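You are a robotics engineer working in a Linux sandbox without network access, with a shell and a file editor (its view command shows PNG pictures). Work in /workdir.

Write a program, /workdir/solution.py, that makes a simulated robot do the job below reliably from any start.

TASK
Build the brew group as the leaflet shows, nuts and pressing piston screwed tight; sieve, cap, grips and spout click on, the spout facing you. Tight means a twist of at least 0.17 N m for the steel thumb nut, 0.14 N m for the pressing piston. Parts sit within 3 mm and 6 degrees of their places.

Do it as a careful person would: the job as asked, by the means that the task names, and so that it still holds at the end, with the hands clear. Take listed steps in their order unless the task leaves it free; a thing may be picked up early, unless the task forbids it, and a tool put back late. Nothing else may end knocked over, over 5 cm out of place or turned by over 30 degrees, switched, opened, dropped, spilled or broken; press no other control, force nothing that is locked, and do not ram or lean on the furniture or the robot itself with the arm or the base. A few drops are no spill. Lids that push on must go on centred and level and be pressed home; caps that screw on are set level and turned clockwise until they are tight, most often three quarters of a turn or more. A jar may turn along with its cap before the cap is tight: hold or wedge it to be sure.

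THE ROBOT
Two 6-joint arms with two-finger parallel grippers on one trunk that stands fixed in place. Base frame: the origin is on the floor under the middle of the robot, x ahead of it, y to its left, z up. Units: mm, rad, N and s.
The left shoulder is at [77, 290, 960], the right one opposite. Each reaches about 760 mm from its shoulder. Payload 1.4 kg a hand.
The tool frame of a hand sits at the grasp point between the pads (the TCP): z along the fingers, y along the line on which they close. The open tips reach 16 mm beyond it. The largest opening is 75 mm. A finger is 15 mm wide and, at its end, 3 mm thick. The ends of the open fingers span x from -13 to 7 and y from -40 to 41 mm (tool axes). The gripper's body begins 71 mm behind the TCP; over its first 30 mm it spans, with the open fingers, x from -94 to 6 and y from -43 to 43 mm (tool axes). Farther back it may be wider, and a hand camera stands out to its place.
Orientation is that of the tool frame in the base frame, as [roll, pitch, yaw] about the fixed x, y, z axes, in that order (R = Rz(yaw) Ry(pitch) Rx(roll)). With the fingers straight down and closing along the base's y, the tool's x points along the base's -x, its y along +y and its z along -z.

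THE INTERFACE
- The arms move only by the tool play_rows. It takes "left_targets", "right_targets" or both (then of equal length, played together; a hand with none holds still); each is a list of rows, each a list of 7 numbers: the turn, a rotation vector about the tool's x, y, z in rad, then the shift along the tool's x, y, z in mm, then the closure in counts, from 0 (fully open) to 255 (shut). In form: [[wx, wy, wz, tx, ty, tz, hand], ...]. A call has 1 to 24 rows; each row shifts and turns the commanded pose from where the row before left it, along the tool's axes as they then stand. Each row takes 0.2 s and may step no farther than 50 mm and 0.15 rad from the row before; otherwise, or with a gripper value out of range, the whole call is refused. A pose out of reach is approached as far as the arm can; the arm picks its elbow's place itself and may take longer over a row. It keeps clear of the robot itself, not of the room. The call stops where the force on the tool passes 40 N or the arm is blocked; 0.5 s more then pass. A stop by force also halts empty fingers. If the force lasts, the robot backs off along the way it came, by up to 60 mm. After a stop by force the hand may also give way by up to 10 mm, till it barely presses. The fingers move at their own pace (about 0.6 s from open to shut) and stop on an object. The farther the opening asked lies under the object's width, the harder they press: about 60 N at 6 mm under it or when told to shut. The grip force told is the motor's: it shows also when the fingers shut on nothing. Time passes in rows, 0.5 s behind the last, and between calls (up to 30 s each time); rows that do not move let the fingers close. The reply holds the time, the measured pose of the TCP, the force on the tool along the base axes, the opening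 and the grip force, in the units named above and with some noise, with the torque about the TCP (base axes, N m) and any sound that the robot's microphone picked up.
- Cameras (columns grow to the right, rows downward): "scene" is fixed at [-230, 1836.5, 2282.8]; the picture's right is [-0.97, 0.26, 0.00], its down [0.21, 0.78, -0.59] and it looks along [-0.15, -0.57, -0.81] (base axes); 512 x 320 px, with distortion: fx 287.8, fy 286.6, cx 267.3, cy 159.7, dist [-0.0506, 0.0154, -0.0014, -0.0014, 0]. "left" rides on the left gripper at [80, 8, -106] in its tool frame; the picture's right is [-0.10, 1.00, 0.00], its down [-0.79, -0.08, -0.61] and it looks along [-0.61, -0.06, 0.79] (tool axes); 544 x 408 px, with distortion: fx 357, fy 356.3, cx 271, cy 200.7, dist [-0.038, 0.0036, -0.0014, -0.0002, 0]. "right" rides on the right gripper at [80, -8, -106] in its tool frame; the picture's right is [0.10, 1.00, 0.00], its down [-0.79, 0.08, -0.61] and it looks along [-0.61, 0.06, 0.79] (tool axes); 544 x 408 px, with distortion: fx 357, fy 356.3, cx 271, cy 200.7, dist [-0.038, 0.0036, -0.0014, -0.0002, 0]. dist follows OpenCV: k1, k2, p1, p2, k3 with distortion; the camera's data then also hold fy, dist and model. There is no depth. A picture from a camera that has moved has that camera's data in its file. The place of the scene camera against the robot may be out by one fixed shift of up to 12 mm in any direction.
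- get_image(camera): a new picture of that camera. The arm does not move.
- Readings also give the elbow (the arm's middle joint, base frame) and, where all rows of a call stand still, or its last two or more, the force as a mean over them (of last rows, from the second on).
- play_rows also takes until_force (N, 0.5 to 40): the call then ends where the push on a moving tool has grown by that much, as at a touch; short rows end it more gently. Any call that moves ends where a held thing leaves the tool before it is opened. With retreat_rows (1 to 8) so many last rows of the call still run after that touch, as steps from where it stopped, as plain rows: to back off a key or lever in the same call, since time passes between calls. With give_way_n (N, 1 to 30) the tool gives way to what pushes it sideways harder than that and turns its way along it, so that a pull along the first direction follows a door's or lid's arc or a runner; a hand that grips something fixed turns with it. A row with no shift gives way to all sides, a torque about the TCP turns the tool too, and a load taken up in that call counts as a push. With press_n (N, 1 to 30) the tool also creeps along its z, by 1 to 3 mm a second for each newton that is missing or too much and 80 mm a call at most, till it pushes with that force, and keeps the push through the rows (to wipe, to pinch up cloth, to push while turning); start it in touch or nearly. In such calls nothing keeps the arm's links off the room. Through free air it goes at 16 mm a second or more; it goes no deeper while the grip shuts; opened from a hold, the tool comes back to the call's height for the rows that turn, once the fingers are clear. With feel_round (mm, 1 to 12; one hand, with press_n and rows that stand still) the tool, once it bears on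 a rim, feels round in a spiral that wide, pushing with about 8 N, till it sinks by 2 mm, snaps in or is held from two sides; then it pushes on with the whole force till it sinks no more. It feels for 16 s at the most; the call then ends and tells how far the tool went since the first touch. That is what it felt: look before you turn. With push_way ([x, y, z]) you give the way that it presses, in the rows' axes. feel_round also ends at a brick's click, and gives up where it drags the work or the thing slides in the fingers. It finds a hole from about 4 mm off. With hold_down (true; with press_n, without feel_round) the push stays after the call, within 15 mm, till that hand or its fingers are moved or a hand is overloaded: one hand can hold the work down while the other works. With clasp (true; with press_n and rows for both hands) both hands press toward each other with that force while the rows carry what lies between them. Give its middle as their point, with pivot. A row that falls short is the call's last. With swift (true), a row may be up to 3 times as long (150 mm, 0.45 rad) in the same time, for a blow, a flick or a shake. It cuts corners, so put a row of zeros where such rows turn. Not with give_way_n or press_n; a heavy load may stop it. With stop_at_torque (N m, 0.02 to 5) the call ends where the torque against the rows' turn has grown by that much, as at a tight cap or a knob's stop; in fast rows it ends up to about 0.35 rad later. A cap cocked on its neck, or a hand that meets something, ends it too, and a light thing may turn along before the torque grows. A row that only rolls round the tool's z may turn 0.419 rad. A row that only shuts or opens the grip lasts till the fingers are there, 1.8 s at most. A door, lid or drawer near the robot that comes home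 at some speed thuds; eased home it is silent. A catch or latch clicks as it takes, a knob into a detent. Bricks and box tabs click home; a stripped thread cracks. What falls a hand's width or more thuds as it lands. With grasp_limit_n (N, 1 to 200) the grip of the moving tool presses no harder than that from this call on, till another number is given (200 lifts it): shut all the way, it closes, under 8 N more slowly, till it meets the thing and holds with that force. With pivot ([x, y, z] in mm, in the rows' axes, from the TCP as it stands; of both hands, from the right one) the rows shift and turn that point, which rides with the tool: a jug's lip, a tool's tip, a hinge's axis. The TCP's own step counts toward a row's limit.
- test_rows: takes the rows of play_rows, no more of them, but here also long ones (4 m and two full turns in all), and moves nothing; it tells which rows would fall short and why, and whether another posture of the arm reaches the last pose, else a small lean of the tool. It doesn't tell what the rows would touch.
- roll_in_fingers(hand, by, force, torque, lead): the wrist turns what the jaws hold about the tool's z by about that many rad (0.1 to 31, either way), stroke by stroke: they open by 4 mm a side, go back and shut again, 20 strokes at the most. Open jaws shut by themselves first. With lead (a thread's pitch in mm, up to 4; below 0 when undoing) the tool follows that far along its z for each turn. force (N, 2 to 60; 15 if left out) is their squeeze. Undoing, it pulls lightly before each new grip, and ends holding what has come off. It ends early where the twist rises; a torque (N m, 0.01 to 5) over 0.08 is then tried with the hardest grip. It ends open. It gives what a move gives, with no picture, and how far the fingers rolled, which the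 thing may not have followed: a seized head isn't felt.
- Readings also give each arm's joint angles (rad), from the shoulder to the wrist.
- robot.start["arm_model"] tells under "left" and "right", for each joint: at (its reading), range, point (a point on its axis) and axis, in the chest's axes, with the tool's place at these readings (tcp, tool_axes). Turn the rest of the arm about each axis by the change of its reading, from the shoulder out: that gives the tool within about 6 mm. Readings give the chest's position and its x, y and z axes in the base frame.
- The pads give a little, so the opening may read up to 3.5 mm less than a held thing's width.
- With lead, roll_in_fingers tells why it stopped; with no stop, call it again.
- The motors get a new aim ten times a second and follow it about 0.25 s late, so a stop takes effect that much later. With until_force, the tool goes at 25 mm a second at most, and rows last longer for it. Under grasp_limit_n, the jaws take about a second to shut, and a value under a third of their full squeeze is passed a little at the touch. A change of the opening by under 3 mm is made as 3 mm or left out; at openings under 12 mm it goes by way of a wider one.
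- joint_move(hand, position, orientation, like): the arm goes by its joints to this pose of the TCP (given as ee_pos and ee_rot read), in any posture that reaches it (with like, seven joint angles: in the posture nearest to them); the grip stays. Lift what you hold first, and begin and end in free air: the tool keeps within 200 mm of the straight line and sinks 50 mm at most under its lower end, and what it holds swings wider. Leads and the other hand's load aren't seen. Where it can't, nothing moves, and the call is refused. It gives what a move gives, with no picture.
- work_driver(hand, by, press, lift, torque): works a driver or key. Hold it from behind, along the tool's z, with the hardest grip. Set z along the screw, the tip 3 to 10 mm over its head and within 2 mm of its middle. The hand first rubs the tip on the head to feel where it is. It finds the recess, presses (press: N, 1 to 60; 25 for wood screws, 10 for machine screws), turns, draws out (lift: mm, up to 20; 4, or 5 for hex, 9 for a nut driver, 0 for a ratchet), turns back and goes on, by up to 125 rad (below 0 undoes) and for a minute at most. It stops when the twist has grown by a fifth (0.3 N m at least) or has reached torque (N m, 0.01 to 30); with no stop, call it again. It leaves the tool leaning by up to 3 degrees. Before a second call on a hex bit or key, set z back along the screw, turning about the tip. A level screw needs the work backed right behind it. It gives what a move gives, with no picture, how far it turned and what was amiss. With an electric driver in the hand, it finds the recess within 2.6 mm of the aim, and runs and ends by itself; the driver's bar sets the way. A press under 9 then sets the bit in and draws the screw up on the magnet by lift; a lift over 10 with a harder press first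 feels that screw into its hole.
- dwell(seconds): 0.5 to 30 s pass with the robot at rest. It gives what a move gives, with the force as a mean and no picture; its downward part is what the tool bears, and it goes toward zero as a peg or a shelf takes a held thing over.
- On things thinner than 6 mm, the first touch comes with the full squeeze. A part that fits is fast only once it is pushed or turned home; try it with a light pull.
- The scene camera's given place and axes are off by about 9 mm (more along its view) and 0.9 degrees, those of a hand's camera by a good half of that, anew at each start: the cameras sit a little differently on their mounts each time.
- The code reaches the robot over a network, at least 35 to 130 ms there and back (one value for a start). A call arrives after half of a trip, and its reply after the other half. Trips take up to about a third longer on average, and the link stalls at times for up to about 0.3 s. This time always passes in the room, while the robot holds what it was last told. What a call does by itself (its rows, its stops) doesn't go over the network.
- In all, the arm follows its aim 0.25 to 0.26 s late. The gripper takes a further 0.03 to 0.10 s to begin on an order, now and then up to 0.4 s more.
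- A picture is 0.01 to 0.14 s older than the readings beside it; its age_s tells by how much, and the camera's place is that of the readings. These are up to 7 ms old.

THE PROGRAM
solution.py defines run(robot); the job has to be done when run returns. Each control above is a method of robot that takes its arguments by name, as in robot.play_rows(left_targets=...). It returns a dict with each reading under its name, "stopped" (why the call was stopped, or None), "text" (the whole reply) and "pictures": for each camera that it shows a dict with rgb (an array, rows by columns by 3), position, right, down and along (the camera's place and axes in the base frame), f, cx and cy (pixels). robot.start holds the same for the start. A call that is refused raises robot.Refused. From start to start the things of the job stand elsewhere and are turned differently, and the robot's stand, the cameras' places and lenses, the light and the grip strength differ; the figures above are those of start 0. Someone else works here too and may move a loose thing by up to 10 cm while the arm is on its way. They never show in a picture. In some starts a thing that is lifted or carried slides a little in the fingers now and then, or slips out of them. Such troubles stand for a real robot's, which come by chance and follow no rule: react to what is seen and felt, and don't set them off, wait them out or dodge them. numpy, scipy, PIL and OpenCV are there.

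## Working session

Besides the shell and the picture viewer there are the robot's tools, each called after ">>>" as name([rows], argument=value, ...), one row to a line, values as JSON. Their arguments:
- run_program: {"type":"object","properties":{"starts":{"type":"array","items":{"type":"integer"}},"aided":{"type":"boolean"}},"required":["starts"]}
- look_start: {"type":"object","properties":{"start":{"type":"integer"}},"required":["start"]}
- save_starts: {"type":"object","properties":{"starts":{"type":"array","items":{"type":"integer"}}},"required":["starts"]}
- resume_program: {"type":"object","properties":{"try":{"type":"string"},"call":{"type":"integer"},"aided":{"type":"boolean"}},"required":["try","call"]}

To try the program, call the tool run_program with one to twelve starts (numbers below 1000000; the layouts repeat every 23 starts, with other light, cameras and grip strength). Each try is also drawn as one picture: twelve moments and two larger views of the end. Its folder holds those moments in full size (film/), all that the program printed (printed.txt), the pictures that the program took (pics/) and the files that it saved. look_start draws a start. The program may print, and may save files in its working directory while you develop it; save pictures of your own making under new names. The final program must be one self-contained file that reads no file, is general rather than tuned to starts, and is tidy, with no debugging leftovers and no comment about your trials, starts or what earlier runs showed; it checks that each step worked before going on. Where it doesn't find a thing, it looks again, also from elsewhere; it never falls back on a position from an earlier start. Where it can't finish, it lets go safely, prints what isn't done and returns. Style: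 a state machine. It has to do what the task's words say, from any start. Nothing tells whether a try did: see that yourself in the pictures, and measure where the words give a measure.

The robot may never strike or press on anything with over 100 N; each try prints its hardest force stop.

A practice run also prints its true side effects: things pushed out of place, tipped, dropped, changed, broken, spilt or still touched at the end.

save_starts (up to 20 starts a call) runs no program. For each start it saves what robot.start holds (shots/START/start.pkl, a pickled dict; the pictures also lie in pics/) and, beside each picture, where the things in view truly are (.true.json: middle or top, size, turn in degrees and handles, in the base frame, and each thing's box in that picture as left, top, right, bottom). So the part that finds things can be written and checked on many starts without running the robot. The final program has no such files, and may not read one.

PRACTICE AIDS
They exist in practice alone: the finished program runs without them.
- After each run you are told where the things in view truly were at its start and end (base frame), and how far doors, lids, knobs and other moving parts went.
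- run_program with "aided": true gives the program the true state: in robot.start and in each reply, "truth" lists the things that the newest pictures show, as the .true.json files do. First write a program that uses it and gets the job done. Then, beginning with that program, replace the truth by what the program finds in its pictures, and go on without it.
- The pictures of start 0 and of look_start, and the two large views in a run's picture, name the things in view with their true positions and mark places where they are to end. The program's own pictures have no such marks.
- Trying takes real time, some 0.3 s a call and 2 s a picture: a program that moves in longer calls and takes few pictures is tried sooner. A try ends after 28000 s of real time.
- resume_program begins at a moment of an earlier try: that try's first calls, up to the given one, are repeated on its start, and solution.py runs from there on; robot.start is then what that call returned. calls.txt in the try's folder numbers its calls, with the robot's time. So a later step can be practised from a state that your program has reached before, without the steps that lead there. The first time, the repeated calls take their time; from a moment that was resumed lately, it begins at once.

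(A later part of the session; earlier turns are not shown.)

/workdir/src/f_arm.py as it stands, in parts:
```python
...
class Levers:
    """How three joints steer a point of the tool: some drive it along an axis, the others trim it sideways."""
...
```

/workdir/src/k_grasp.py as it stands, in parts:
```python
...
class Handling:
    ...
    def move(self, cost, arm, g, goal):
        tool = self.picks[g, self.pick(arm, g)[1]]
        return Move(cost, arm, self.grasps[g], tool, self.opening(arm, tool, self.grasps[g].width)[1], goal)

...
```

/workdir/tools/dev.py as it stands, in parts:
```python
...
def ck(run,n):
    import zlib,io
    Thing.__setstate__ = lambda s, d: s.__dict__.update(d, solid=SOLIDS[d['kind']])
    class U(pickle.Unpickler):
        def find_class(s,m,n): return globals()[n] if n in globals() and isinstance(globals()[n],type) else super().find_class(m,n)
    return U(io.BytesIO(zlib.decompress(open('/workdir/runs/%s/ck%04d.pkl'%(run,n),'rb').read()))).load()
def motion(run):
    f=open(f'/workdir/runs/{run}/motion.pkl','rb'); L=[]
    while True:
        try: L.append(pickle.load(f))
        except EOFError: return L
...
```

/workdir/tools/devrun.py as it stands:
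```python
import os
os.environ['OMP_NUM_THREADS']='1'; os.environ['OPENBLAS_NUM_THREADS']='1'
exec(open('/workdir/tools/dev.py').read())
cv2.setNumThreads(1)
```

```bash
cd /workdir; cat src/c2_parts.py src/c1_gripper.py src/j_space.py src/g_bench.py
```

```text
# ---------------------------------------------------------------- the things' shapes
# Each stands on its origin as it does in the brew group; the label and the spout face -y.

TABLE = 740.0
BOARD_TOP = TABLE + 8
BOARD_HALF = np.array([145.0, 135.0])
ROD_X, ROD_TOP, FRAME_X, TAB_X = 40.0, 139.2, 56.2, 67.1
PIN_HOLE = np.array([6.0, -13.1, 26.3])


def base_solid():
    pieces = [box((-92, 92), (-62, 62), (0, 10.2)), box((-65.9, 65.9), (-32.15, 32.15), (10.2, 13.1)),
              box((-13.1, 13.1), (-13.1, 13.1), (13.1, 39.3))]
    for s in (1, -1):
        pieces += [rod(7.45, 13.1, 39.9, shift(s * ROD_X)),
                   Turned([(0, 39.9), (3.95, 39.9), (3.95, ROD_TOP - 2), (2.5, ROD_TOP), (0, ROD_TOP)], shift(s * ROD_X))]
        for t in (1, -1):
            walls = ((50, 62.6, 26.75, 29.4), (50, 52.7, 17.1, 26.75), (59.9, 62.6, 17.1, 26.75))
            pieces += [box((s * x0, s * x1), (t * y0, t * y1), (13.1, 36)) for x0, x1, y0, y1 in walls]
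    label = drawn([(-85.5, -59, 10.2), (-6.9, -59, 10.2), (-6.9, -45.7, 10.2), (-85.5, -45.7, 10.2)], Z, 2)
    solid = Solid(pieces, [label, mouth(39.3 * Z, Z, 6.2), mouth(PIN_HOLE, -Y, 2.6), mouth(PIN_HOLE * [1, -1, 1], Y, 2.6)], 2)
    return solid.without_foot()


def cylinder_solid():
    pieces = [Turned([(19.8, 0), (23.55, 0), (23.55, 38.6), (26, 38.6), (26, 43.1), (25.2, 43.9), (22.8, 43.9), (19.8, 40.8)])]
    for s in (1, -1):
        pieces += [tube(4.65, 7.95, 0, 19.6, shift(s * ROD_X)), box((s * 22, s * 34), (-2, 2), (0, 19.6))]
    return Solid(pieces)


def plate_solid():
    pieces = [box((-76, 76), (-28, 28), (1.1, 6.4)), box((-73, 73), (-25, 25), (0, 1.1)), tube(19.9, 22.6, -0.01, 8.4)]
    for s in (1, -1):
        pieces += [box((-58, 58), (s * 25.4, s * 28), (6.4, 10.3)), box((s * TAB_X - 3, s * TAB_X + 3), (-8, 8), (6.4, 13.9))]
    solid = Solid(pieces, [mouth([s * ROD_X, 0, 6.4], Z, 4.7) for s in (1, -1)], 1.6).without_foot()
    solid.cloud = solid.cloud[np.hypot(solid.cloud[:, 0], solid.cloud[:, 1]) > 19.5]
    return solid


def grip_solid():
    head = Hull([(s * x, t * y, z) for s in (1, -1) for t in (1, -1)
                 for x, y, z in ((6.9, 14.9, 8.6), (6.9, 14.9, 13.4), (5.7, 13.7, 14.6))])
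    slot = drawn([(-3.2, -8.5, 0), (3.2, -8.5, 0), (3.2, 8.5, 0), (-3.2, 8.5, 0)], -Z, 1.0)
    return Solid([box((-7, 7), (-15, 15), (0, 8)), head], [slot])


PLANK = Solid([box(*np.c_[-BOARD_HALF, BOARD_HALF], (0, 8))], spacing=4.0, grain=40.0)
HOLDERS = {
    "parts board": Solid(
        [tube(6.5, 12.5, 8, 29.7, shift(-105, -95)), box((-81, -73), (-43, -27), (8, 12.6))]
        + [box((-122, -110), (y - 1.5, y + 1.5), (8, 11)) for y in (-43.3, -26.7)]
        + [box((-109.2, -100.8), (y - 20.3, y + 20.3), (8, 15.2)) for y in (30, 100)]
        + [rod(13.4, 8, 18.3, shift(-105, y)) for y in (30, 100)]
        + [rod(4, 8, 28, shift(-15, y)) for y in (25, 85)]
        + [box((72, 108), (y - 3, y + 3), (8, 30)) for y in (-76.5, -63.5, 13.5, 26.5)]),
    "fittings board": Solid([tube(6.5, 12.5, 8, 16.7, shift(-60, 100)), rod(3.5, 8, 15.4, shift(-65, -25))]
                            + [box((75, 128), (y - 4, y + 4), (8, 15.7)) for y in (-20, 90)]),
}
RACKED = {"piston ring": [shift(-105, 30, 15)], "sieve": [shift(-105, 100, 15)],
          "spring": [shift(-15, y, 8) for y in (25, 85)], "side frame": [standing(90, y, 8, np.pi / 2) for y in (-70, 20)]}
SOLIDS = {
    "base": base_solid(),
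    **{kind: Solid(PLANK.pieces + holders.pieces, spacing=3.5, grain=40.0) for kind, holders in HOLDERS.items()},
    "ejector piston": Solid([Turned([
        (0, 0), (4.9, 0), (5.85, 1), (5.85, 7.7), (2.65, 7.7), (2.65, 17.9), (5.85, 17.9), (5.85, 29.3), (18.8, 29.3),
        (18.8, 33.9), (14.75, 33.9), (14.75, 43.5), (13.3, 45), (0, 45)])]),
    "locking pin": Solid([Turned([
        (0, 0), (1.3, 0), (2.3, 1.2), (2.3, 30.2), (4.4, 30.2), (4.4, 41), (6.95, 41), (6.95, 59.2), (6, 60.2),
        (0, 60.2)])]),
    "piston ring": Solid([Turned([
        (16.2, 0), (18.5, 0), (19.5, 1), (19.5, 5), (18.5, 6), (16.2, 6), (15.3, 5), (15.3, 1)])]),
    "sieve": Solid([Turned([(0, 4.5), (15.2, 4.5), (15.2, 0), (18.9, 0), (18.9, 6), (18, 6.9), (0, 6.9)])]),
    "cylinder": cylinder_solid(),
    "spring": Solid([tube(4.9, 6.7, 0, 58)]),
    "side frame": Solid([box((-2.9, 2.9), (-25.9, 25.9), (0, 105.8))], spacing=1.6),
    "head plate": plate_solid(),
    "thumb nut": Solid([Turned([(4.25, 0), (8, 0), (8, 4.5), (12.3, 4.5), (12.3, 14.1), (11.5, 14.9), (4.25, 14.9)])]),
    "pressing piston": Solid([Turned([
        (0, 0), (18.1, 0), (19.1, 1), (19.1, 26), (23, 26), (23, 29.3), (13.6, 29.3), (13.6, 39.5), (13.9, 39.8),
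        (13.9, 59.6), (6.35, 59.6), (6.35, 40), (0, 40)])]),
    "plunger": Solid([Turned([(0, 0), (4.7, 0), (5.9, 1.2), (5.9, 28.7), (4.6, 30), (0, 30)])]),
    "cap": Solid([Turned([
        (0, 10), (6.2, 10), (6.2, 1.5), (7.5, 0), (11.95, 0), (11.95, 13.8), (10.5, 14.9), (3.9, 14.9), (3.9, 22.8),
        (2.9, 23.8), (0, 23.8)])]),
    "spout": Solid([Turned([(0, 9), (4.3, 9), (4.3, 0), (7.9, 0), (7.9, 17.5), (6.4, 19), (0, 19)]),
                    Turned([(0, 5), (4, 5), (4, 31.1), (3.2, 31.9), (0, 31.9)], shift(z=14.1) @ turn(X, np.pi / 2))]),
    "grip": grip_solid(),
}
PAINT = {"base": ("light", "dark"), "head plate": ("dark",), "cylinder": ("brown",), "side frame": ("light", "dark"),
         "pressing piston": ("light",), "ejector piston": ("light",), "sieve": ("light",), "spring": ("light",),
         "locking pin": ("green",), "piston ring": ("orange",), "thumb nut": ("light",), "cap": ("blue",),
         "grip": ("red",), "spout": ("dark",), "plunger": ("brass",), "parts board": ("wood",), "fittings board": ("wood",)}
WEIGHT = {"side frame": 0.9, "head plate": 0.7, "cylinder": 0.4, "pressing piston": 0.6, "thumb nut": 0.3}
TWOFOLD = ("cylinder", "side frame", "head plate", "grip")
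NOT_ROUND = TWOFOLD + ("base", "spout")
EITHER_WAY_UP = ("piston ring", "spring", "plunger", "side frame")


def symmetries(kind, steps=24):
    """The turns about its own axis after which a part looks the same."""
    count = 2 if kind in TWOFOLD else 1 if kind in NOT_ROUND else steps
    return np.array([turn(Z, 2 * np.pi * k / count) for k in range(count)])


@functools.cache
def centre_of_mass(kind):
    solid = SOLIDS[kind]
    inner = np.random.default_rng(0).uniform(solid.middle - solid.half, solid.middle + solid.half, (6000, 3))
    return np.mean([apply(S, inner[solid.holds(inner)].mean(0)) for S in symmetries(kind)], 0)


def falls_back(kind, rest, tipped):
    """Whether a part that is tipped out of a rest sinks all the way back into it."""
    ups = unit(np.linspace(rest[2, :3], tipped[2, :3], 8))
    return (np.diff(((centre_of_mass(kind) - SOLIDS[kind].extremes) @ ups.T).max(0)) > 0).all()


@functools.cache
def rests(kind):
    """The ways a thing can lie on a level floor with its middle over the origin; upright comes first."""
    solid, centre, ups = SOLIDS[kind], centre_of_mass(kind), [Z]
    planes = ConvexHull(solid.extremes - centre).equations
    feet = -planes[:, :3] * planes[:, 3:]
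    planes = planes[(feet @ planes[:, :3].T + planes[:, 3]).max(1) < 0.002]
    for up in -planes[np.argsort(-planes[:, 3]), :3] if kind != "base" else ():
        same = symmetries(kind, 72)[:, :3, :3] @ up
        if kind in EITHER_WAY_UP:
            same = np.r_[same, same * [1, -1, -1]]
        if (same @ np.transpose(ups)).max() < np.cos(20 * DEG):
            ups.append(up)
    poses = [pose(R=swing(up, Z)) @ pose(-solid.middle) for up in ups]
    return [shift(z=-apply(T, solid.extremes)[:, 2].min()) @ T for T in poses]


class Thing:
    def __init__(self, kind, T):
        self.kind, self.solid, self.T = kind, SOLIDS[kind], T

    @property
    def middle(self):
        return apply(self.T, self.solid.middle)

    @property
    def cloud(self):
        return apply(self.T, self.solid.cloud)

    def shown(self, weight=1.0):
        return Shown(self.solid, [Link(self.T)], weight)


# ---------------------------------------------------------------- the gripper's shape (tool frame)

HANDS = ("left", "right")
SIDE = {"left": 1, "right": -1}
OTHER = {"left": "right", "right": "left"}
WIDEST = 75.0
TIP = 15.3
FINGER_LEVELS = (  # z, back x, front x, inner y, outer y; y counts from the face of the tip
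    (TIP, -5.75, 6.5, 0.0, 2.73), (-11.4, -30.9, 6.3, 1.0, 7.53), (-42.0, -56.0, 6.05, 2.3, 20.4),
    (-54.2, -94.0, 5.95, 2.8, 25.55), (-61.9, -94.0, 5.9, 3.1, 24.75))


def finger_solid(hand, side):
    """One finger with its slide, as it stands when the gripper is shut."""
    slices = [[(x, side * y, level[0]) for x in level[1:3] for y in level[3:]] for level in FINGER_LEVELS]
    slide = box((-44, 6) if side == SIDE[hand] else (-94, -44), (-35.5 * side, 24 * side), (-78, -62.5))
    return Solid([Hull(a + b) for a, b in zip(slices, slices[1:])] + [slide], spacing=2.5, grain=4.0)


def nominal_mount(hand):
    s = SIDE[hand]
    axes = np.c_[[-0.098 * s, 0.995, 0], [-0.787, -0.0775 * s, -0.612], [-0.609, -0.06 * s, 0.791]]
    return pose([79.5, 7.8 * s, -106.5], Rotation.from_matrix(axes).as_matrix())


def finger_outline(hand, width):
    """Points and tangents along the fingers' outline as the hand's own camera sees it."""
    outer = [np.array([front, y, z]) for z, _, front, _, y in FINGER_LEVELS]
    back = np.array([(-5.75, -0.07, TIP), (-27.15, 0.85, -7), (-41.73, 1.62, -26), (-55.95, 2.28, -42)])
    lip, root = np.array([6.5, -0.07, TIP]), outer[4]
    both = [(outer[0], outer[1], 14), (outer[1], outer[3], 30), (lip, outer[0], 2), (lip, back[0], 6),
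            (back[0], back[1], 16), (back[1], back[2], 14)]
    with_slide = [((5.9, -15, -63.07), (5.9, -28, -63.07), 14), ((3, -35.4, -65), (3, -35.4, -70), 5)]
    plain = [(outer[3], root, 6), (back[2], back[3], 10), (root, root - 14 * X, 12), (root - 19 * Y, root - 3 * Y, 12)]
    rows = []
    for side in (1, -1):
        for a, b, count in both + (with_slide if side == SIDE[hand] else plain):
            way = np.subtract(b, a)
            rows += [np.array([a + (0.08 + 0.84 * s) * way + width / 2 * Y, unit(way)]) * [1, side, 1]
                     for s in spread(count, 1)]
    return np.array(rows).transpose(1, 0, 2)


FINGERS = {(hand, side): finger_solid(hand, side) for hand in HANDS for side in (1, -1)}
PALM = Solid([box((-87, -1), (-48, 48), (-92, -74)), rod(31, -205, -92, shift(-44))], spacing=6.0, grain=9.0)
CAMERA_ARM = Solid([box((-14, 80), (-12, 12), (-124, -110)), box((70, 108), (-22, 22), (-136, -98))], spacing=6.0, grain=9.0)
HAND_BALLS = np.array([(-44, 0, -125, 45), (-44, 0, -75, 72), (-12, 0, -15, 48), (88, 0, -117, 35), (35, 0, -117, 25)], float)


# ---------------------------------------------------------------- free space, paths and viewpoints

TRUNK = (box((-140, 152), (-450, 450), (0, 958)), box((-60, 45), (-45, 45), (0, 2000)))
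AMPLE = 20.0
HAND_CORNERS = np.r_[PALM.extremes[::4], CAMERA_ARM.pieces[1].corners, [(-94, y, -54) for y in (-45, 45)]]


def hand_pose(p, heading, pitch=0.0, lean=0.0):
    """Fingers down and their backs toward the heading, then pitched toward the heading."""
    return pose(p) @ turn(Z, heading) @ turn(X, lean) @ turn(Y, np.pi - pitch)


def parking(arm):
    return arm.joints_for(hand_pose((290, 440 * SIDE[arm.hand], 990), 0.2 * SIDE[arm.hand]))


class Space:
    """What one arm has to keep clear of."""

    def __init__(self, arm, bench, but=None, balls=(), graze=2.0):
        """Balls cover the other arm. The fingertips may graze the floor by some millimetres: the arm yields."""
        self.arm, self.bench, self.balls, self.graze = arm, bench, list(balls), graze
        clouds = [thing.cloud for thing in bench.things if thing is not but and thing is not arm.held]
        self.points = np.concatenate([bench.holders, *clouds])
        self.tree = cKDTree(self.points)

    def gap(self, solid, T, points):
        """How far a solid is from the points, up to what is ample."""
        local = apply(inv(T), points)
        local = local[(abs(local - solid.middle) < solid.half + AMPLE).all(1)]
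        return solid.distance(local).min() if len(local) else AMPLE

    def height(self, points):
        """How far the lowest of the points is above the table, the boards and the foreign things."""
        floor = on_plan(self.bench.clutter, points)
        if points[:, 2].min() < BOARD_TOP + 2 * AMPLE:
            floor = np.maximum(floor, self.bench.ground(points, 2))
        return (points[:, 2] - floor).min()

    def clearance(self, q, width=None):
        """The room round the arm, its hand and what it holds. The larger parts count as larger than they are."""
        arm, T = self.arm, self.arm.true_pose(q)
        centres, radii = arm.balls(q)
        gaps = [AMPLE, (self.tree.query(centres[5:12], distance_upper_bound=100)[0] - radii[5:12]).min() - 5,
                self.height(centres[5:12] - radii[5:12, None] * (Z - 0.7 * X))]
        gaps += [(piece.distance(centres[7:]) - radii[7:]).min() - 5 for piece in TRUNK]
        gaps += [(np.linalg.norm(centres[:, None] - c, axis=2) - radii[:, None] - r).min() - 30 for c, r in self.balls]
        if min(gaps) < 0:
            return min(gaps)
        low, high = (centres - radii[:, None])[12:].min(0) - AMPLE, (centres + radii[:, None])[12:].max(0) + AMPLE
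        points = self.points[self.points[:, 2] > low[2]]
        points = points[((points > low) & (points < high)).all(1)]
        for (solid, place), margin, graze in zip(arm.shapes(width), (0, 0, 4, 4), (self.graze, self.graze, -4, -4)):
            gaps += [self.gap(solid, T @ place, points) - margin, self.height(apply(T @ place, solid.extremes)) + graze]
        if arm.held:
            cloud = apply(T @ arm.in_hand, arm.held.solid.cloud[::3])
            gaps += [self.tree.query(cloud, distance_upper_bound=AMPLE)[0].min() - 2, self.height(cloud)]
            gaps += [(np.linalg.norm(cloud[::5, None] - c, axis=2) - r).min() for c, r in self.balls]
        return min(gaps)

    def passable(self, a, b, ends, margin):
        """Whether a straight joint path is free. Near the ends of the whole way it may be as tight as they are."""
        path = np.array(stepped(self.arm.hand, [a, b], 12, 0.08))
        for q in path[np.argsort(np.arange(len(path)) * 0.618 % 1)]:
            here = self.arm.true_pose(q)[:3, 3]
            if self.clearance(q) < min(margin, *[gap - 1.5 + 0.12 * np.linalg.norm(here - end) for end, gap in ends]):
                return False
        return True

    def over(self, q):
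        """Postures above a posture, some of them drawn back toward the shoulder."""
        T = self.arm.true_pose(q)
        back = unit((SHOULDERS[self.arm.hand] - T[:3, 3]) * [1, 1, 0])
        moves = [up * Z + inward * back for up, inward in ((35, 0), (80, 0), (40, 60), (140, 0), (110, 70), (190, 60), (190, 150))]
        moves += [-60 * T[:3, 2], (0, 90 * SIDE[self.arm.hand], 12), (60, 170 * SIDE[self.arm.hand], 90)]
        postures = self.arm.rough_joints(np.array([pose(move) @ T for move in moves]))
        postures[:, 3] = postures[:, 3].clip(-1.48, 1.48)
        return [*postures[leeway(postures) > 0.03], q - [0, 0.3, 0, 0, 0, 0]]

    def path(self, goal, patient=True):
        """A free way from where the arm is to a goal, or None. Where the usual postures fail, random ones join them."""
        ends, home = np.array([self.arm.q, goal]), parking(self.arm)
        nodes = [*ends, *self.over(ends[0]), *self.over(goal), *[np.r_[q[0], home[1:]] for q in ends]]
        for count in (0, 60, 150) if patient else (0,):
            moves = RANDOM.normal(0, 50, (count, 3)) + 40 * Z
            scattered = [self.arm.rough_joints(pose(move) @ self.arm.true_pose(q)) for move in moves for q in ends]
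            nodes += [q for q in scattered if leeway(q) > 0.05 and self.clearance(q) > 6][:count // 3]
            if (way := self.shortest(np.array(nodes), 5 if count else 12)) is not None:
                return way
        return None

    def shortest(self, nodes, margin):
        """The shortest free way from the first posture to the second, or None."""
        ends = [(self.arm.true_pose(q)[:3, 3], self.clearance(q)) for q in nodes[:2]]
        lengths = np.linalg.norm((nodes[:, None] - nodes) * [4, 4, 3, 2, 2, 1], axis=2) + 0.2
        ways, done = [(0.0, 0.0, [0])], set()
        while ways:
            _, length, way = heapq.heappop(ways)
            if way[-1] in done or len(way) > 1 and not self.passable(*nodes[way[-2:]], ends, margin):
                continue
            if way[-1] == 1:
                return nodes[way[1:]]
            done.add(way[-1])
            for k in set(range(len(nodes))) - done:
                heapq.heappush(ways, (length + lengths[way[-1], k] + lengths[k, 1] * (k != 1), length + lengths[way[-1], k], way + [k]))
        return None

    def viewpoint(self, points, distance, cameras=(), elevation=50, screens=()):
        """A posture from which the hand's camera sees the points well, and from another side than other cameras."""
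        arm, middle = self.arm, points.mean(0)
        sight = unit([0, -0.14, 1])
        options = np.array(list(itertools.product(range(-165, 180, 15), range(-30, 55, 10), (1, 1.2, 1.5, 1.9))))
        poses = np.array([hand_pose(middle, heading * DEG, pitch * DEG) @ pose(-apply(arm.mount, scale * distance * sight))
                          for heading, pitch, scale in options])
        postures, eyes = arm.rough_joints(poses), (poses @ arm.mount)[:, :3, 3]
        costs = 1.5 * np.log(options[:, 2]) + abs(60 - options[:, 1] - elevation) / 90 + 0.05 * abs(postures[:, 5])
        for camera in cameras:
            costs += 1.5 * (unit(eyes - middle) @ unit(camera[:3, 3] - middle)) ** 4
        best = np.inf, None
        for k in np.argsort(costs):
            if costs[k] < best[0] and leeway(postures[k]) > 0.07 and self.clearance(postures[k], WIDEST) > 14:
                hidden = View(None, [Link(pose(eyes[k]))], screens).hidden(points).mean()
                best = min(best, (costs[k] + 2 * hidden, postures[k]), key=first)
        return best


# ---------------------------------------------------------------- what stands on the bench

CELL = 4.0
PLAN = np.stack(np.meshgrid(np.arange(120, 900, CELL), np.arange(-640, 780, CELL), TABLE, indexing="ij"), -1)[:, :, 0]
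IN_REACH = np.any([np.linalg.norm((PLAN - shoulder)[..., :2], axis=2) < 710 for shoulder in SHOULDERS.values()], 0)


def cells_of(points):
    cells = ((np.asarray(points)[..., :2] - PLAN[0, 0, :2]) / CELL).round().astype(int)
    return cells[..., 0].clip(0, PLAN.shape[0] - 1), cells[..., 1].clip(0, PLAN.shape[1] - 1)


def on_plan(values, points):
    return values[cells_of(points)]


def depth_in(mask):
    """How far inside a mask on the plan each cell lies."""
    return CELL * cv2.distanceTransform(np.uint8(mask), cv2.DIST_L2, 5)


class Bench:
    def __init__(self, boards, table, seen, things):
        """Takes the share of table colour and the number of views for each cell of the plan."""
        self.boards, self.things = boards, things
        self.holders = np.concatenate([apply(board.T, HOLDERS[board.kind].cloud) for board in boards])
        between = ((PLAN[..., 1] < boards[0].T[1, 3]) & (PLAN[..., 1] > boards[1].T[1, 3])
                   & (abs(PLAN[..., 0] - np.mean([board.T[0, 3] for board in boards]) - 20) < 165))
        ours = (table > 0.6) | between | (self.ground(PLAN, 4) > TABLE)
        foreign = cv2.morphologyEx(np.uint8(~ours), cv2.MORPH_OPEN, np.ones((19, 19))) > 0
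        corner = np.percentile(PLAN[~foreign], 0.5, axis=0)
        taken = foreign & (seen > 0) & (PLAN[..., 0] > corner[0] + 150) & (PLAN[..., 1] > corner[1] + 40)
        self.clutter = TABLE + taken * (35 + 2.2 * depth_in(taken)).clip(0, 330)
        self.room = depth_in(~foreign)
        self.foreign = (self.room < 10) & (self.ground(PLAN) == TABLE)

    def racked(self, kind):
        """The poses that parts of a kind have in their holders."""
        return [self.boards[0].T @ T for T in RACKED.get(kind, ())]

    def ground(self, points, margin=0.0):
        """The height of the table or board under each point."""
        over = [(abs(apply(inv(board.T), points)[..., :2]) < BOARD_HALF + margin).all(-1) for board in self.boards]
        return np.where(np.any(over, 0), BOARD_TOP, TABLE)

    def dropped(self, kind, T):
        """The pose in which a part comes to rest on the table, boards and holders under it."""
        cloud, centre = apply(T, SOLIDS[kind].cloud), apply(T, centre_of_mass(kind))
        tops = [self.holders[near, 2].max(initial=0) for near in cKDTree(self.holders[:, :2]).query_ball_point(cloud[:, :2], 2)]
        rise = np.maximum(self.ground(cloud), tops) - cloud[:, 2]
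        slope_x, slope_y, lift = linprog(Z, -((cloud - centre) * [1, 1, 0] + Z), -rise, bounds=[(-0.4, 0.4)] * 2 + [(None, None)]).x
        return pose(centre + lift * Z, rot([slope_y, -slope_x, 0])) @ pose(-centre) @ T

    def uneven(self, points, margin=3.0):
        """Whether a board's edge or a holder lies under the points."""
        step = self.ground(points, margin).max() > self.ground(points, -margin).min()
        return step or cKDTree(points[:, :2]).query(self.holders[:, :2], distance_upper_bound=margin + 2)[0].min() < np.inf
```

```bash
cd /workdir; nproc; free -m | head -2; cat tools/ed.py; cat tools/dev.py | head -70; cat fitm/plan1.py; ls runs | tail -30 | tr '\n' ' '; grep -h "heard" runs/025*/out.txt | head -5
```

```text
2
               total        used        free      shared  buff/cache   available
Mem:            3984         267        3801          13          79        3717
def sub(f,a,b,n=1):
    import glob
    f=glob.glob('/workdir/src/'+f+'*')[0]; s=open(f).read(); assert a in s,(f,a); open(f,'w').write(s.replace(a,b,n))
def cut(f,a,b,new):
    """replace from the start of a up to the start of b (None = end of file)"""
    import glob
    f=glob.glob('/workdir/src/'+f+'*')[0]; s=open(f).read(); i=s.index(a); j=s.index(b,i+1) if b else len(s); open(f,'w').write(s[:i]+new+s[j:])
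"""dev helpers: loads src/*.py into one namespace"""
import os
os.environ.setdefault('OMP_NUM_THREADS','1'); os.environ.setdefault('OPENBLAS_NUM_THREADS','1')
import glob,pickle,json,time,sys
for _f in sorted(glob.glob('/workdir/src/*.py')): exec(compile(open(_f).read(),_f,'exec'))
np.set_printoptions(suppress=True,linewidth=170,precision=2)
def camT(d): return pose(d['position'],Rotation.from_matrix(np.c_[d['right'],d['down'],d['along']]).as_matrix())
def toolT(s,h): return pose(s[h+'_ee_pos'],Rotation.from_euler('xyz',s[h+'_ee_rot']).as_matrix())
def overlay(view,sc=2,crop=None,items=None,gamma=0.7,pad=25,size=None,text=None):
    im=(255*(view.picture.rgb[...,::-1]/255.)**gamma).astype(np.uint8); P=[]
    for it in (items if items is not None else [i for i in view.shown if i.weight]):
        e=view.edges(it,3000)
        if len(e[0]): P.append((view.traced(it,e)[1],e[3]))
    x0,y0,x1,y1=0,0,544,408
    if crop is not None:
        c=view.picture.project(apply(inv(chained(view.camera))@chained(crop.links),crop.solid.extremes)).clip(0,[544,408])
        m=(c.min(0)+c.max(0))/2; r=int(max(np.ptp(c,axis=0))/2+pad); x0,y0=int(m[0]-r),int(m[1]-r); x1,y1=x0+2*r,y0+2*r
        im=cv2.copyMakeBorder(im,400,400,400,400,0)[y0+400:y1+400,x0+400:x1+400]
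        if size: sc=size/(2*r)
    im=cv2.resize(im,(round((x1-x0)*sc),round((y1-y0)*sc)),interpolation=cv2.INTER_CUBIC)
    for px,rim in P:
        for p,r in zip(((px-[x0,y0]+0.5)*sc).astype(int),rim):
            if 0<=p[0]<im.shape[1] and 0<=p[1]<im.shape[0]: im[p[1]:p[1]+1+(sc>2.5),p[0]:p[0]+1+(sc>2.5)]=(0,255,0) if r else (255,0,255)
    im=im[::-1,::-1].copy()
    if text: cv2.putText(im,text,(3,13),0,0.45,(0,0,0),3); cv2.putText(im,text,(3,13),0,0.45,(0,255,255),1)
    return im
def sheet(ims,cols,name='/workdir/pics/a.png'):
    ims=list(ims)
    while len(ims)%cols: ims.append(ims[0]*0)
    cv2.imwrite(name,np.vstack([np.hstack(ims[i:i+cols]) for i in range(0,len(ims),cols)]))
def load(run):
    _,pics,start=pickle.load(open(f'/workdir/runs/{run}/log.pkl','rb')); truth={}
    for r in [start]+pics:
        for t in r['truth']: truth.setdefault(t['name'],{})[tuple(t['centre'])]=t
    return pics,start,{k:list(v.values()) for k,v in truth.items()}
def truthT(t): return shift(*t['centre'][:2],t['foot_top_z'][0])@turn(Z,t['yaw']*DEG)
def coarse(view,link,reach=48,rolls=(-6,-4,-2,0,2,4,6),step=3):
    """turn the camera link so that the edges match"""
    best=None; T0=link.T.copy(); E=[(it,view.edges(it,150)) for it in view.shown if it.weight]
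    for r in rolls:
        link.T=T0@turn(Z,r*DEG)
        tr=[view.traced(it,e) for it,e in E if len(e[0])]
        if not tr: link.T=T0; return 0
        px=np.concatenate([t[1] for t in tr]); n=np.concatenate([t[2] for t in tr])
        s,sc=view.best_shift(px,n,reach,step)
        if best is None or sc>best[0]:
            a,b=view.picture.rays([px.mean(0),px.mean(0)+s]); best=sc,link.T@pose(R=swing(b,a))
    link.T=best[1]; return best[0]
def fit_params(build,P,free,views,items,rounds=(3,2,2,1.5,1.5,1.5),psig=1.0):
    """joint fit of shape parameters and links; items: Shown objects that use build(P)"""
    for reach in rounds:
        S=build(P)
        for it in items: it.solid=S
        Sp=[build({**P,k:P[k]+0.01}) for k in free]
        links={id(l):l for v in views for it in v.shown if it.weight for l in v.camera+it.links if l.information is not None}
        slots={k:slice(6*i,6*i+6) for i,k in enumerate(links)}; n=6*len(links); N=n+len(free)
        H=np.zeros((N,N)); g=np.zeros(N); H[n:,n:]=np.eye(len(free))/psig**2*5; tot=[]
        for k,l in links.items(): H[slots[k],slots[k]]+=l.information; g[slots[k]]+=l.information@offset(l.T,l.prior)
        for v in views:
            for it in v.shown:
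                if not it.weight: continue
                e=v.edges(it,2000)
                if len(e[0])<5: continue
                pts,px,nm=v.traced(it,e); miss,clear=v.picture.nearest_edges(px,nm,reach)
                flat=nm*v.picture.f/pts[:,2:]; C=chained(v.camera)
                pulls=np.c_[flat,-(flat*pts[:,:2]).sum(1)/pts[:,2]]@C[:3,:3].T; J=np.zeros((len(miss),N))
                for sg,ch in ((1,it.links),(-1,v.camera)):
                    for l,c in chain_columns(ch,apply(C,pts),pulls): J[:,slots[id(l)]]+=sg*c
                w=it.weight*clear**2/(1+(miss/(0.4*reach))**2)
                if any(it is i for i in items):
import sys; exec(open('/workdir/tools/devrun.py').read())
for st in map(int,sys.argv[1:]):
    arms,shots,truth,B=calibrated(st); bench=Bench(B[:2],*colour_plan(shots,'table'),[]); f=f'/workdir/fitm/D{st}.pkl'
    if not os.path.exists(f):
        S=Search(bench,shots,[])
        for kind in list(PAINT)[:-2]:
            for n in range(2 if kind in('spring','side frame','thumb nut','grip') else 1):
                sc,T=S.find(kind)
                if sc>.42: S.add(Thing(kind,T))
                else: print('missing',kind,sc)
        pickle.dump([(t.kind,t.T) for t in S.known],open(f,'wb'))
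    bench.things=[Thing(*t) for t in pickle.load(open(f,'rb'))]; base=bench.things[0]
    y=(B[0].T[1,3]+B[1].T[1,3])/2; base.T=standing(370,y-np.clip(y,-15,15),740,-np.pi/2); loose=bench.things[1:]; print(st,base.T[:2,3])
    def d(m): 
        if m is None: return 'NONE'
        return f"{m.cost:.1f} {m.arm.hand[0]} pick{angle_between(m.pick[:3,2],-Z)/DEG:.0f} put{angle_between((m.goal@m.grasp.T)[:3,2],-Z)/DEG:.0f} w{m.grasp.width:.0f}+{m.opening-m.grasp.width:.0f}"
    for step in STEPS:
        dx=(464 if step in STEPS[:2] else 366)-base.T[0,3]
        for t in bench.things:
            if t not in loose: t.T=shift(dx)@t.T
        th=next((t for t in loose if t.kind==step.kind),None)
        if th is None: bench.things.append(Thing(step.kind,base.T@step.seat)); continue
        t0=time.time(); H=Handling(arms,bench,th,step,base.T@step.seat); m=H.to_seat(); o=f'  {step.kind[:6]} L{lean_of(th.kind,th.T)/DEG:.0f} {d(m)} {time.time()-t0:.1f}s'
        if m is None or m.cost>2.5:
            m=H.to_bench(); o+=f' | {d(m)} '+(f'{m.goal[:3,3].round()} L{lean_of(th.kind,m.goal)/DEG:.0f}' if m else '')+f' {time.time()-t0:.1f}s'
        if os.environ.get('ALL') or '|' in o or m.cost>1.3: print(o,flush=True)
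        loose.remove(th); th.T=base.T@step.seat
        if step.torque: widest_sweep(arms,bench,th,th.T)
020_start1 020_start12 020_start16 021_start1 021_start12 021_start16 022_start12 023_start10 023_start16 023_start8 024_start1 024_start2 024_start3 024_start4 025_start10 025_start12 025_start13 025_start16 025_start4 025_start5 025_start7 026_start10 026_start16 026_start4 026_start5 027_start10 027_start12 027_start16 027_start4 027_start5  568    ! right 1282.8 None ['heard: snap']
 555    ! left 1247.1 None ['heard: snap']
```

```bash
cd /workdir; cat src/e_kinematics.py; sed -n 1,103p src/a_base.py | grep -v '^$'
```

```text
# ---------------------------------------------------------------- the arm's kinematics
# Joints: yaw, shoulder, elbow, wrist pitch, wrist lean and roll, counted alike for both arms.

SHOULDERS = {hand: np.array([60.0, 300.0 * SIDE[hand], 960.0]) for hand in HANDS}
AXES = (2, 1, 1, 1, 0, 2)
LIMBS = np.array([[0, 0, 0], [20, 0, 0], [0, 0, 264], [-60, 0, 245], [0, 0, -74], [0, 0, 0]], float)
WRIST_TO_TOOL = pose([-44, 0, -166.3], np.diag([-1.0, 1, -1]))
PITCH_ZERO = np.array([0, 0, 0, np.pi, 0, 0])
JOINT_RANGE = np.array([[-2.4, -1.2, 0.42, -1.535, -1.535, -2.059], [2.4, 2.05, 3.0, 1.535, 1.535, 2.059]])


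def about(axis, angles):
    """Rotation matrices about a coordinate axis."""
    i, j = (axis + 1) % 3, (axis + 2) % 3
    R = np.zeros(np.shape(angles) + (3, 3))
    R[..., axis, axis] = 1
    R[..., i, i] = R[..., j, j] = np.cos(angles)
    R[..., j, i] = np.sin(angles)
    R[..., i, j] = -R[..., j, i]
    return R


def joint_frames(hand, q):
    """The tool's pose, and each joint's place and axis, for one set of joint angles or a stack of them."""
    q = np.asarray(q) - PITCH_ZERO
    R, p, places, axes = np.broadcast_to(np.eye(3), q.shape[:-1] + (3, 3)), SHOULDERS[hand], [], []
    for k, axis in enumerate(AXES):
        p = p + R @ LIMBS[k]
        R = R @ about(axis, q[..., k])
        places.append(p)
        axes.append(R[..., axis])
    T = np.zeros(q.shape[:-1] + (4, 4))
    T[..., :3, :3], T[..., :3, 3], T[..., 3, 3] = R, p, 1
    return T @ WRIST_TO_TOOL, np.stack(places, -2), np.stack(axes, -2)


def forward(hand, q):
    return joint_frames(hand, q)[0]


def jacobian(hand, q):
    """How the joints shift and turn the tool, along the base axes."""
    T, places, axes = joint_frames(hand, q)
    return np.c_[np.cross(axes, T[:3, 3] - places), axes].T


def inverse(hand, T):
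    """The joint angles for a tool pose or a stack of them. Out of reach, the elbow comes out straight."""
    W = T @ inv(WRIST_TO_TOOL)
    w = W[..., :3, 3] - SHOULDERS[hand]
    yaw = np.arctan2(w[..., 1], w[..., 0])
    R = about(2, -yaw) @ W[..., :3, :3]
    pitch, lean = np.arctan2(R[..., 0, 2], R[..., 2, 2]), -np.arcsin(R[..., 1, 2].clip(-1, 1))
    roll = np.arctan2(R[..., 1, 0], R[..., 1, 1])
    out = np.hypot(w[..., 0], w[..., 1]) - LIMBS[4, 2] * np.sin(pitch) - LIMBS[1, 0]
    up = w[..., 2] - LIMBS[4, 2] * np.cos(pitch)
    upper, fore = np.linalg.norm(LIMBS[2:4], axis=1)
    bend = np.arccos(((out ** 2 + up ** 2 - upper ** 2 - fore ** 2) / (2 * upper * fore)).clip(-1, 1))
    shoulder = np.arctan2(out, up) - np.arctan2(fore * np.sin(bend), upper + fore * np.cos(bend))
    elbow = bend - np.arctan2(LIMBS[3, 0], LIMBS[3, 2])
    return np.stack([yaw, shoulder, elbow, np.pi + pitch - shoulder - elbow, lean, roll], -1)


def leeway(q, elbow=0.58):
    """How far the nearest joint is from the end of its range. An elbow that is nearly straight is unsteady."""
    return np.minimum(np.minimum(q - JOINT_RANGE[0], JOINT_RANGE[1] - q).min(-1), q[..., 2] - elbow)


def read_joints(hand, reading):
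    """The joint angles that best agree with both the joints and the tool pose of a reading."""
    raw, s = reading[hand + "_joint angles"], SIDE[hand]
    q = np.array([-s * raw[0], raw[1], raw[3], raw[4], s * (raw[5] - np.pi / 2), s * raw[6]])
    miss = reading[hand + "_ee_pos"] - forward(hand, q)[:3, 3]
    J = jacobian(hand, q)[:3]
    return q + J.T @ np.linalg.solve(J @ J.T + 200.0 ** 2 * np.eye(3), miss)


"""Builds the brew group with two soft arms and their hand cameras.
Every thing has a geometric model that is fitted to the edges in the pictures. The same fits calibrate
the arms, find the loose parts, tell how a part sits in the fingers and check it once it is placed.
Lengths are in mm, angles in rad, poses are 4 x 4 matrices in the robot's base frame.
"""
import collections
import contextlib
import functools
import heapq
import itertools
import operator
import cv2
import numpy as np
from scipy.optimize import least_squares, linprog
from scipy.spatial import ConvexHull, cKDTree
from scipy.spatial.transform import Rotation
DEG = np.pi / 180
X, Y, Z = np.eye(3)
RANDOM = np.random.default_rng(0)
first = operator.itemgetter(0)
class Trouble(Exception):
    """A step did not go as planned."""
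# ---------------------------------------------------------------- poses
def unit(v):
    v = np.asarray(v, float)
    return v / (np.linalg.norm(v, axis=-1, keepdims=True) + 1e-12)
def wrap(angle, period=2 * np.pi):
    return (angle + period / 2) % period - period / 2
def rot(vector):
    return cv2.Rodrigues(np.asarray(vector, float))[0]
def rotvec(R):
    return Rotation.from_matrix(R[..., :3, :3]).as_rotvec()
def pose(p=(0, 0, 0), R=None):
    T = np.eye(4)
    T[:3, 3] = p
    if R is not None:
        T[:3, :3] = R
    return T
def shift(x=0.0, y=0.0, z=0.0):
    return pose((x, y, z))
def turn(axis, angle):
    return pose(R=rot(np.asarray(axis) * angle))
def inv(T):
    return pose(-T[:3, :3].T @ T[:3, 3], T[:3, :3].T)
def apply(T, points):
    return np.asarray(points) @ T[:3, :3].T + T[:3, 3]
def nudge(T, twist):
    """T moved by a shift and a turn along its own axes."""
    return T @ pose(twist[:3], rot(twist[3:]))
def offset(A, B):
    """The twist that nudges A to B, for single poses or stacks of them."""
    D = np.linalg.inv(A) @ B
    return np.concatenate([D[..., :3, 3], rotvec(D)], -1)
def standing(x, y, z, yaw=0.0):
    return pose((x, y, z), rot(Z * yaw))
def yaw_of(T):
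    return np.arctan2(T[1, 0], T[0, 0])
def angle_between(a, b):
    return np.arccos(np.clip(unit(a) @ unit(b), -1, 1))
def swing(a, b):
    """The smallest rotation that takes direction a to direction b."""
    axis = np.cross(a, b)
    if np.linalg.norm(axis) < 1e-9:
        axis = np.cross(a, X if abs(unit(a)[0]) < 0.9 else Y)
    return rot(unit(axis) * angle_between(a, b))
```

```bash
cd /workdir; sed -n 70,200p tools/dev.py | grep -A7 -E "^def (ck|motion|run_shots|offline_worker|why|calibrated)" | cut -c1-220; cat tools/devrun.py | cut -c1-200; grep -h "over" runs/025_start13/out.txt | head -40 | cut -c1-110
```

```text
def calibrated(st):
    arms,shots,truth=load_survey(f'014_start{st}' if st<10 else f'015_start{st}'); A,B=pickle.load(open(f'/workdir/fitm/S{st}.pkl','rb'))
    for a,(e,m,t) in zip(arms,A): a.calibrate(e); a.mount,a.tint=m,t
    for s in shots: s.locate()
    return arms,[s for s in shots if s.tag=='s'],truth,[Thing(k,T) for k,T in zip(('parts board','fittings board','base'),B)]
def truth_thing(k,t):
    return Thing(k,standing(*t['centre'],t['yaw']*DEG)@turn(X,np.pi/2*(k=='locking pin'))@pose(-SOLIDS[k].middle))
def why(space,tool,width):
    """which things are close to the hand"""
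    a=space.arm; q=a.rough_joints(tool); c,r=a.balls(q); o={}
    for (s,p),n in zip(a.shapes(width),('f+','f-','palm','cam')):
        o[n+':floor']=space.height(apply(tool@p,s.extremes)); o[n+':holder']=space.gap(s,tool@p,space.bench.holders)
        for t in space.bench.things: o[n+':'+t.kind[:6]+str(id(t))[-3:-1]]=space.gap(s,tool@p,t.cloud)
    o['trunk']=min((p.distance(c[7:])-r[7:]).min()-5 for p in TRUNK); o['wrist']=(space.tree.query(c[5:12])[0]-r[5:12]).min()-5; o['leeway']=leeway(q)*100
    return {k:round(v) for k,v in o.items() if v<6}
def ck(run,n):
    import zlib,io
    Thing.__setstate__ = lambda s, d: s.__dict__.update(d, solid=SOLIDS[d['kind']])
    class U(pickle.Unpickler):
        def find_class(s,m,n): return globals()[n] if n in globals() and isinstance(globals()[n],type) else super().find_class(m,n)
    return U(io.BytesIO(zlib.decompress(open('/workdir/runs/%s/ck%04d.pkl'%(run,n),'rb').read()))).load()
def motion(run):
    f=open(f'/workdir/runs/{run}/motion.pkl','rb'); L=[]
    while True:
        try: L.append(pickle.load(f))
        except EOFError: return L
def run_shots(run,arms):
    """all hand pictures of a from-scratch run as Shots (with .n = call number)"""
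    calls=[int(l.split()[0]) for l in open(f'/workdir/runs/{run}/calls.txt') if 'get_image' in l]
    files=[f for f in sorted(glob.glob(f'/workdir/runs/{run}/pics/*_[lr]*.png'),key=lambda f:int(f.split('/')[-1].split('_')[0])) if '/000_' not in f]
    st=pickle.load(open('/workdir/shots/0/start.pkl','rb')); A={h:Arm(h,st) for h in HANDS}; L=motion(run); k=0; shots=[]
    for n,f in zip(calls[-len(files):],files):
        while k<len(L) and L[k][0]<n:
            _,h,q0,a0,aims,q1=L[k][:6]; a=A[h]; a.q=q0; s=SIDE[h]
--
def offline_worker(run):
    """a Worker whose survey() gives the recorded survey pictures of a run"""
    class R: start=pickle.load(open('/workdir/shots/0/start.pkl','rb'))
    w=Worker(R); shots=run_shots(run,w.arms)[:18]; w.survey=lambda: shots; w.body.rest=w.body.follow=lambda *a,**k: None
    return w,shots
import os
os.environ['OMP_NUM_THREADS']='1'; os.environ['OPENBLAS_NUM_THREADS']='1'
exec(open('/workdir/tools/dev.py').read())
cv2.setNumThreads(1)
 147   over 0.72 [-0.0, 0.0] [-3.0, -2.8, 11.2, -0.6, 0.3, -0.2]
 153   over 0.59 [0.77, -0.02] [-1.5, -1.9, 8.5, -0.6, -0.1, 0.0]
 161   over 0.35 [-0.23, 0.24] [-2.7, -1.9, 7.9, -0.6, 0.1, -0.1]
 170   over 0.94 [0.59, 0.43] [-2.4, -2.6, 9.2, -0.7, 0.1, -0.1]
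 177   over 0.45 [-0.24, -0.5] [-3.0, -2.5, 9.4, -0.8, 0.3, 0.2]
 183   over 0.81 [-0.82, 0.67] [-2.9, -1.3, 8.5, -0.6, 0.1, 0.1]
 213   over 2.8 [0.0, 0.0] [-0.1, -0.4, 7.0, -0.5, -0.7, 0.7]
 219   over 0.61 [0.19, 0.25] [-2.8, -3.5, 9.4, -1.3, -0.5, 0.7]
 227   over 4.7 [-0.53, 0.49] [-0.2, 0.2, 10.6, -1.3, -1.5, 0.8]
 236   over 3.7 [-0.13, 0.91] [-1.2, -0.6, 12.0, -2.4, -2.1, 1.2]
 244   over 4.4 [-0.57, -0.08] [0.0, 0.5, 8.3, -3.0, -3.3, 2.3]
 252   over 2.2 [-0.5, 1.1] [-2.9, -2.8, 13.8, -1.8, -1.0, 0.9]
 267   over 3.2 [0.0, 0.0] [-0.2, -1.1, 8.8, -1.3, -1.0, 1.1]
 275   over 4.0 [-0.21, -0.05] [-0.8, 0.4, 9.2, -2.0, -2.0, 1.2]
 283   over 3.2 [0.06, 0.5] [-1.3, -0.7, 11.0, -3.4, -2.8, 2.5]
 292   over 3.9 [-0.1, -1.7] [0.1, -2.4, 9.4, -4.1, -3.6, 3.3]
 300   over 3.1 [0.27, 0.88] [0.8, -0.5, 7.4, -0.7, -1.1, 1.0]
 308   over 3.9 [0.05, -0.39] [-0.0, -0.2, 8.8, -1.3, -1.8, 1.1]
 323   over 3.3 [-0.0, 0.0] [-1.2, -1.4, 11.3, -1.0, -0.4, 0.3]
 331   over 4.0 [-0.13, 0.46] [0.1, 1.7, 6.7, -0.8, -1.2, 0.8]
 339   over 1.6 [-0.04, 0.51] [-2.4, -1.4, 9.9, -2.0, -1.4, 1.0]
 348   over 4.1 [0.16, -0.14] [-0.2, -1.4, 11.4, -3.6, -2.7, 2.5]
 356   over 4.1 [0.41, -0.1] [0.8, -1.2, 9.6, -4.0, -3.6, 2.7]
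 364   over 4.1 [0.21, -0.64] [-0.4, -2.2, 12.5, -1.6, -1.6, 1.3]
 367 == recover side frame cpu 121 wall 1622 pics 48 t 758 rss 345
 399   over 0.55 [0.0, 0.0] [-1.0, 0.1, 5.1, -0.9, 0.1, -0.0]
 403   over 0.6 [0.09, 0.12] [-1.2, 0.5, 5.0, -0.6, -0.2, -0.0]
 466   over 0.59 [0.0, -0.0] [-0.9, -1.5, 5.5, -0.1, -0.1, -0.3]
 562   over 0.77 [0.0, -0.0] [-0.1, -1.9, 7.6, -0.5, 0.6, 0.7]
 565   over 0.57 [-0.2, 0.12] [0.1, 0.3, 1.4, 0.7, 0.7, 0.8]
 569   over 0.22 [0.19, -0.69] [0.1, -1.5, 4.8, -0.0, 0.3, 0.7]
 605   over 0.91 [0.0, 0.0] [0.5, 1.0, 7.1, 1.7, 0.1, -0.3]
 612   over 0.45 [0.31, 0.55] [1.2, 0.6, 3.9, 1.2, 0.3, -0.2]
 628 == recover cap cpu 184 wall 2545 pics 113 t 1316 rss 345
 641 == recover cap cpu 187 wall 2591 pics 118 t 1347 rss 345
 655 == recover cap cpu 192 wall 2637 pics 123 t 1381 rss 345
```

```bash
cd /workdir; sed -n '/^ 206/,/^ 245/p' runs/025_start13/out.txt | cut -c1-120 | head -60; cat > /tmp/t.py <<'E'
exec(open('/workdir/tools/devrun.py').read())
j=ck('025_start13',206); a=j.move.arm; print(a.q, a.in_hand[:3,3])
L=Levers(a,a.in_hand[:3,3],Z); print(L.J.round(), L.drives, L.trims, L.J@L.rate)
for m in motion('025_start13'):
    if 206<m[0]<215: print(m[0], ((m[4][-1]-m[2])*1000).round(1), ((m[5]-m[2])*1000).round(1))
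E
python3 /tmp/t.py
```

```text
 206   scores [0.61, 0.62, 0.6] hand [-0.48, 0.6, -0.67, 0.23, 0.19, -0.04] shift [[-0.15, -0.42, 0.32], [0.25, 0.03, 0.
 206 == insert side frame cpu 118 wall 979 pics 44 t 489 rss 345
 206      settle 3.7 9.5 [1] [0.0, 31.2, 0.0, -13.1, 9.8, 0.0]
 207      settle 1.8 11.6 [1] [0.0, 33.8, 0.0, -7.6, 0.7, 0.0]
 208      settle 2.8 11.5 [1] [0.0, 34.5, 0.0, -11.3, -0.5, 0.0]
 209      settle 3.5 12.3 [1] [0.0, 35.6, 0.0, -10.7, -6.3, 0.0]
 210      settle 4.6 11.6 [1] [0.0, 36.6, 0.0, -17.9, -2.2, 0.0]
 211      settle 2.2 13.2 [1] [0.0, 37.2, 0.0, -7.1, -3.6, 0.0]
 212      settle 2.5 7.0 [1] [0.0, 21.8, 0.0, -8.4, 2.1, 8.9]
 213      settle 2.8 7.0 [1] [0.0, 22.3, 0.0, -11.3, -0.7, 0.0]
 213   over 2.8 [0.0, 0.0] [-0.1, -0.4, 7.0, -0.5, -0.7, 0.7]
 214   peck [2.4, 1.5, -0.1, 0.1, -1.6, 0.8]
 214      settle 2.3 -0.06 [1] [0.0, 1.4, 0.0, -6.3, -0.6, 8.6]
 215      settle 2.4 7.9 [1] [0.0, 24.3, 0.0, -9.6, 0.3, 0.0]
 216      settle 3.1 7.9 [1] [0.0, 24.1, 0.0, -11.0, -3.2, 0.0]
 217      settle 2.2 8.6 [1] [0.0, 25.0, 0.0, -8.5, -5.3, -7.7]
 218      settle 1.8 8.6 [1] [0.0, 25.2, 0.0, -6.8, -1.2, 0.0]
 219      settle 0.61 9.4 [1] [0.0, 24.6, 0.0, 1.3, -2.1, 0.0]
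 219   over 0.61 [0.19, 0.25] [-2.8, -3.5, 9.4, -1.3, -0.5, 0.7]
 220   peck [0.7, -0.8, 0.6, -0.3, -1.6, 0.7]
 220      settle 1.9 0.61 [1] [0.0, 0.0, 0.0, 2.6, -4.7, 9.0]
 221      settle 3.1 9.1 [1] [0.0, 27.5, 0.0, -10.9, -3.3, 0.0]
 222      settle 2.2 9.5 [1] [0.0, 28.9, 0.0, -9.3, 1.4, 0.0]
 223      settle 1.7 10.1 [1] [0.0, 29.9, 0.0, -6.9, 1.8, 0.0]
 224      settle 3.8 9.6 [1] [0.0, 31.5, 0.0, -16.0, 3.5, 0.0]
 225      settle 4.4 10.2 [1] [0.0, 32.3, 0.0, -17.0, -2.4, 0.0]
 226      settle 2.5 11.3 [1] [0.0, 33.0, 0.0, -9.4, -2.2, 0.0]
 227      settle 4.7 10.6 [1] [0.0, 34.1, 0.0, -18.4, -1.7, 0.0]
 227   over 4.7 [-0.53, 0.49] [-0.2, 0.2, 10.6, -1.3, -1.5, 0.8]
 228   peck [3.8, 3.3, 0.2, -0.3, -2.8, 0.8]
 229   stir [2.9, 1.6, -0.1, -0.5, -2.6, 1.1]
 229      settle 2.9 -0.09 [1] [0.0, 0.3, 0.0, -4.8, -2.5, 15.1]
 230      settle 3.2 9.7 [1] [0.0, 29.5, 0.0, -11.8, -2.2, 0.0]
 231      settle 1.7 10.4 [1] [0.0, 30.3, 0.0, -6.9, -0.3, 0.0]
 232      settle 2.6 10.4 [1] [0.0, 31.7, 0.0, -10.8, 0.7, 0.0]
 233      settle 2.5 11.3 [1] [0.0, 33.4, 0.0, -9.7, -0.9, 0.0]
 234      settle 2.1 11.6 [1] [0.0, 33.4, 0.0, -7.5, -2.0, 0.0]
 235      settle 3.5 11.5 [1] [0.0, 35.3, 0.0, -13.8, -0.5, 0.0]
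 236      settle 3.7 12.0 [1] [0.0, 36.7, 0.0, -12.6, 0.4, 7.9]
 236   over 3.7 [-0.13, 0.91] [-1.2, -0.6, 12.0, -2.4, -2.1, 1.2]
 237   peck [1.7, 3.0, 0.4, -1.3, -3.6, 1.0]
 237      settle 3.8 0.45 [1] [0.0, 5.4, 0.0, -9.6, 9.8, 28.7]
 238      settle 4.0 5.9 [1] [0.0, 20.1, 0.0, -15.6, -1.4, 0.0]
 239      settle 3.2 6.7 [1] [0.0, 21.0, 0.0, -11.6, -2.7, 0.0]
 240      settle 3.2 7.0 [1] [0.0, 23.2, 0.0, -13.2, 0.8, 0.0]
 241      settle 3.8 7.5 [1] [0.0, 24.7, 0.0, -15.1, -0.2, 0.0]
 242      settle 2.9 8.6 [1] [0.0, 25.3, 0.0, -9.4, -4.6, 0.0]
 243      settle 3.4 8.7 [1] [0.0, 27.0, 0.0, -12.8, -2.2, 0.0]
 244      settle 4.4 8.3 [1] [0.0, 27.9, 0.0, -17.9, 0.3, 0.0]
 244   over 4.4 [-0.57, -0.08] [0.0, 0.5, 8.3, -3.0, -3.3, 2.3]
 245   peck [3.1, 2.6, 0.9, -2.4, -4.6, 2.1]
[-0.76  0.11  2.15  0.39  0.46  0.64] [ 51.53  -0.48 100.56]
[[ 216. -130. -320. -238.  157.    2.]
 [ 328.  124.  305.  227.  216.  -94.]
 [   0. -367. -334. -108.   61.   -0.]] [1] [3, 4] [ 0.36 -0.34  1.  ]
207 [  0.   -5.9  -5.3 -39.3  -0.8  -0.2] [-5.  -1.5  0.4 -5.9 13.9  2. ]
208 [  0.   -5.9  -5.3 -34.   -6.4  -0.2] [-1.2 -0.3 -0.1  4.1  3.4  1.9]
209 [  0.   -5.9  -5.3 -37.6  -7.7  -0.2] [-0.4  0.7 -2.9  2.5  6.7  1. ]
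210 [  0.   -5.9  -5.3 -37.  -15.4  -0.2] [ 0.3 -0.5 -0.7  7.7 -4.8 -1. ]
211 [  0.   -5.9  -5.2 -44.  -11.9  -0.2] [ -0.2  -1.3   0.9 -11.7   1.8   0. ]
212 [  0.   33.2  -5.3 -33.6 -13.6  -0.2] [-3.4 17.7 -1.9  4.4  1.3  0. ]
213 [  0.   -5.9  -5.2 -34.2  -7.3  -5.8] [-0.2 -0.3 -0.4  3.9  3.9 12. ]
214 [ 0.  31.4 -5.2 -8.2  4.9 -0.2] [-0.9 21.8 -1.9  0.1  3.1 -0. ]
```

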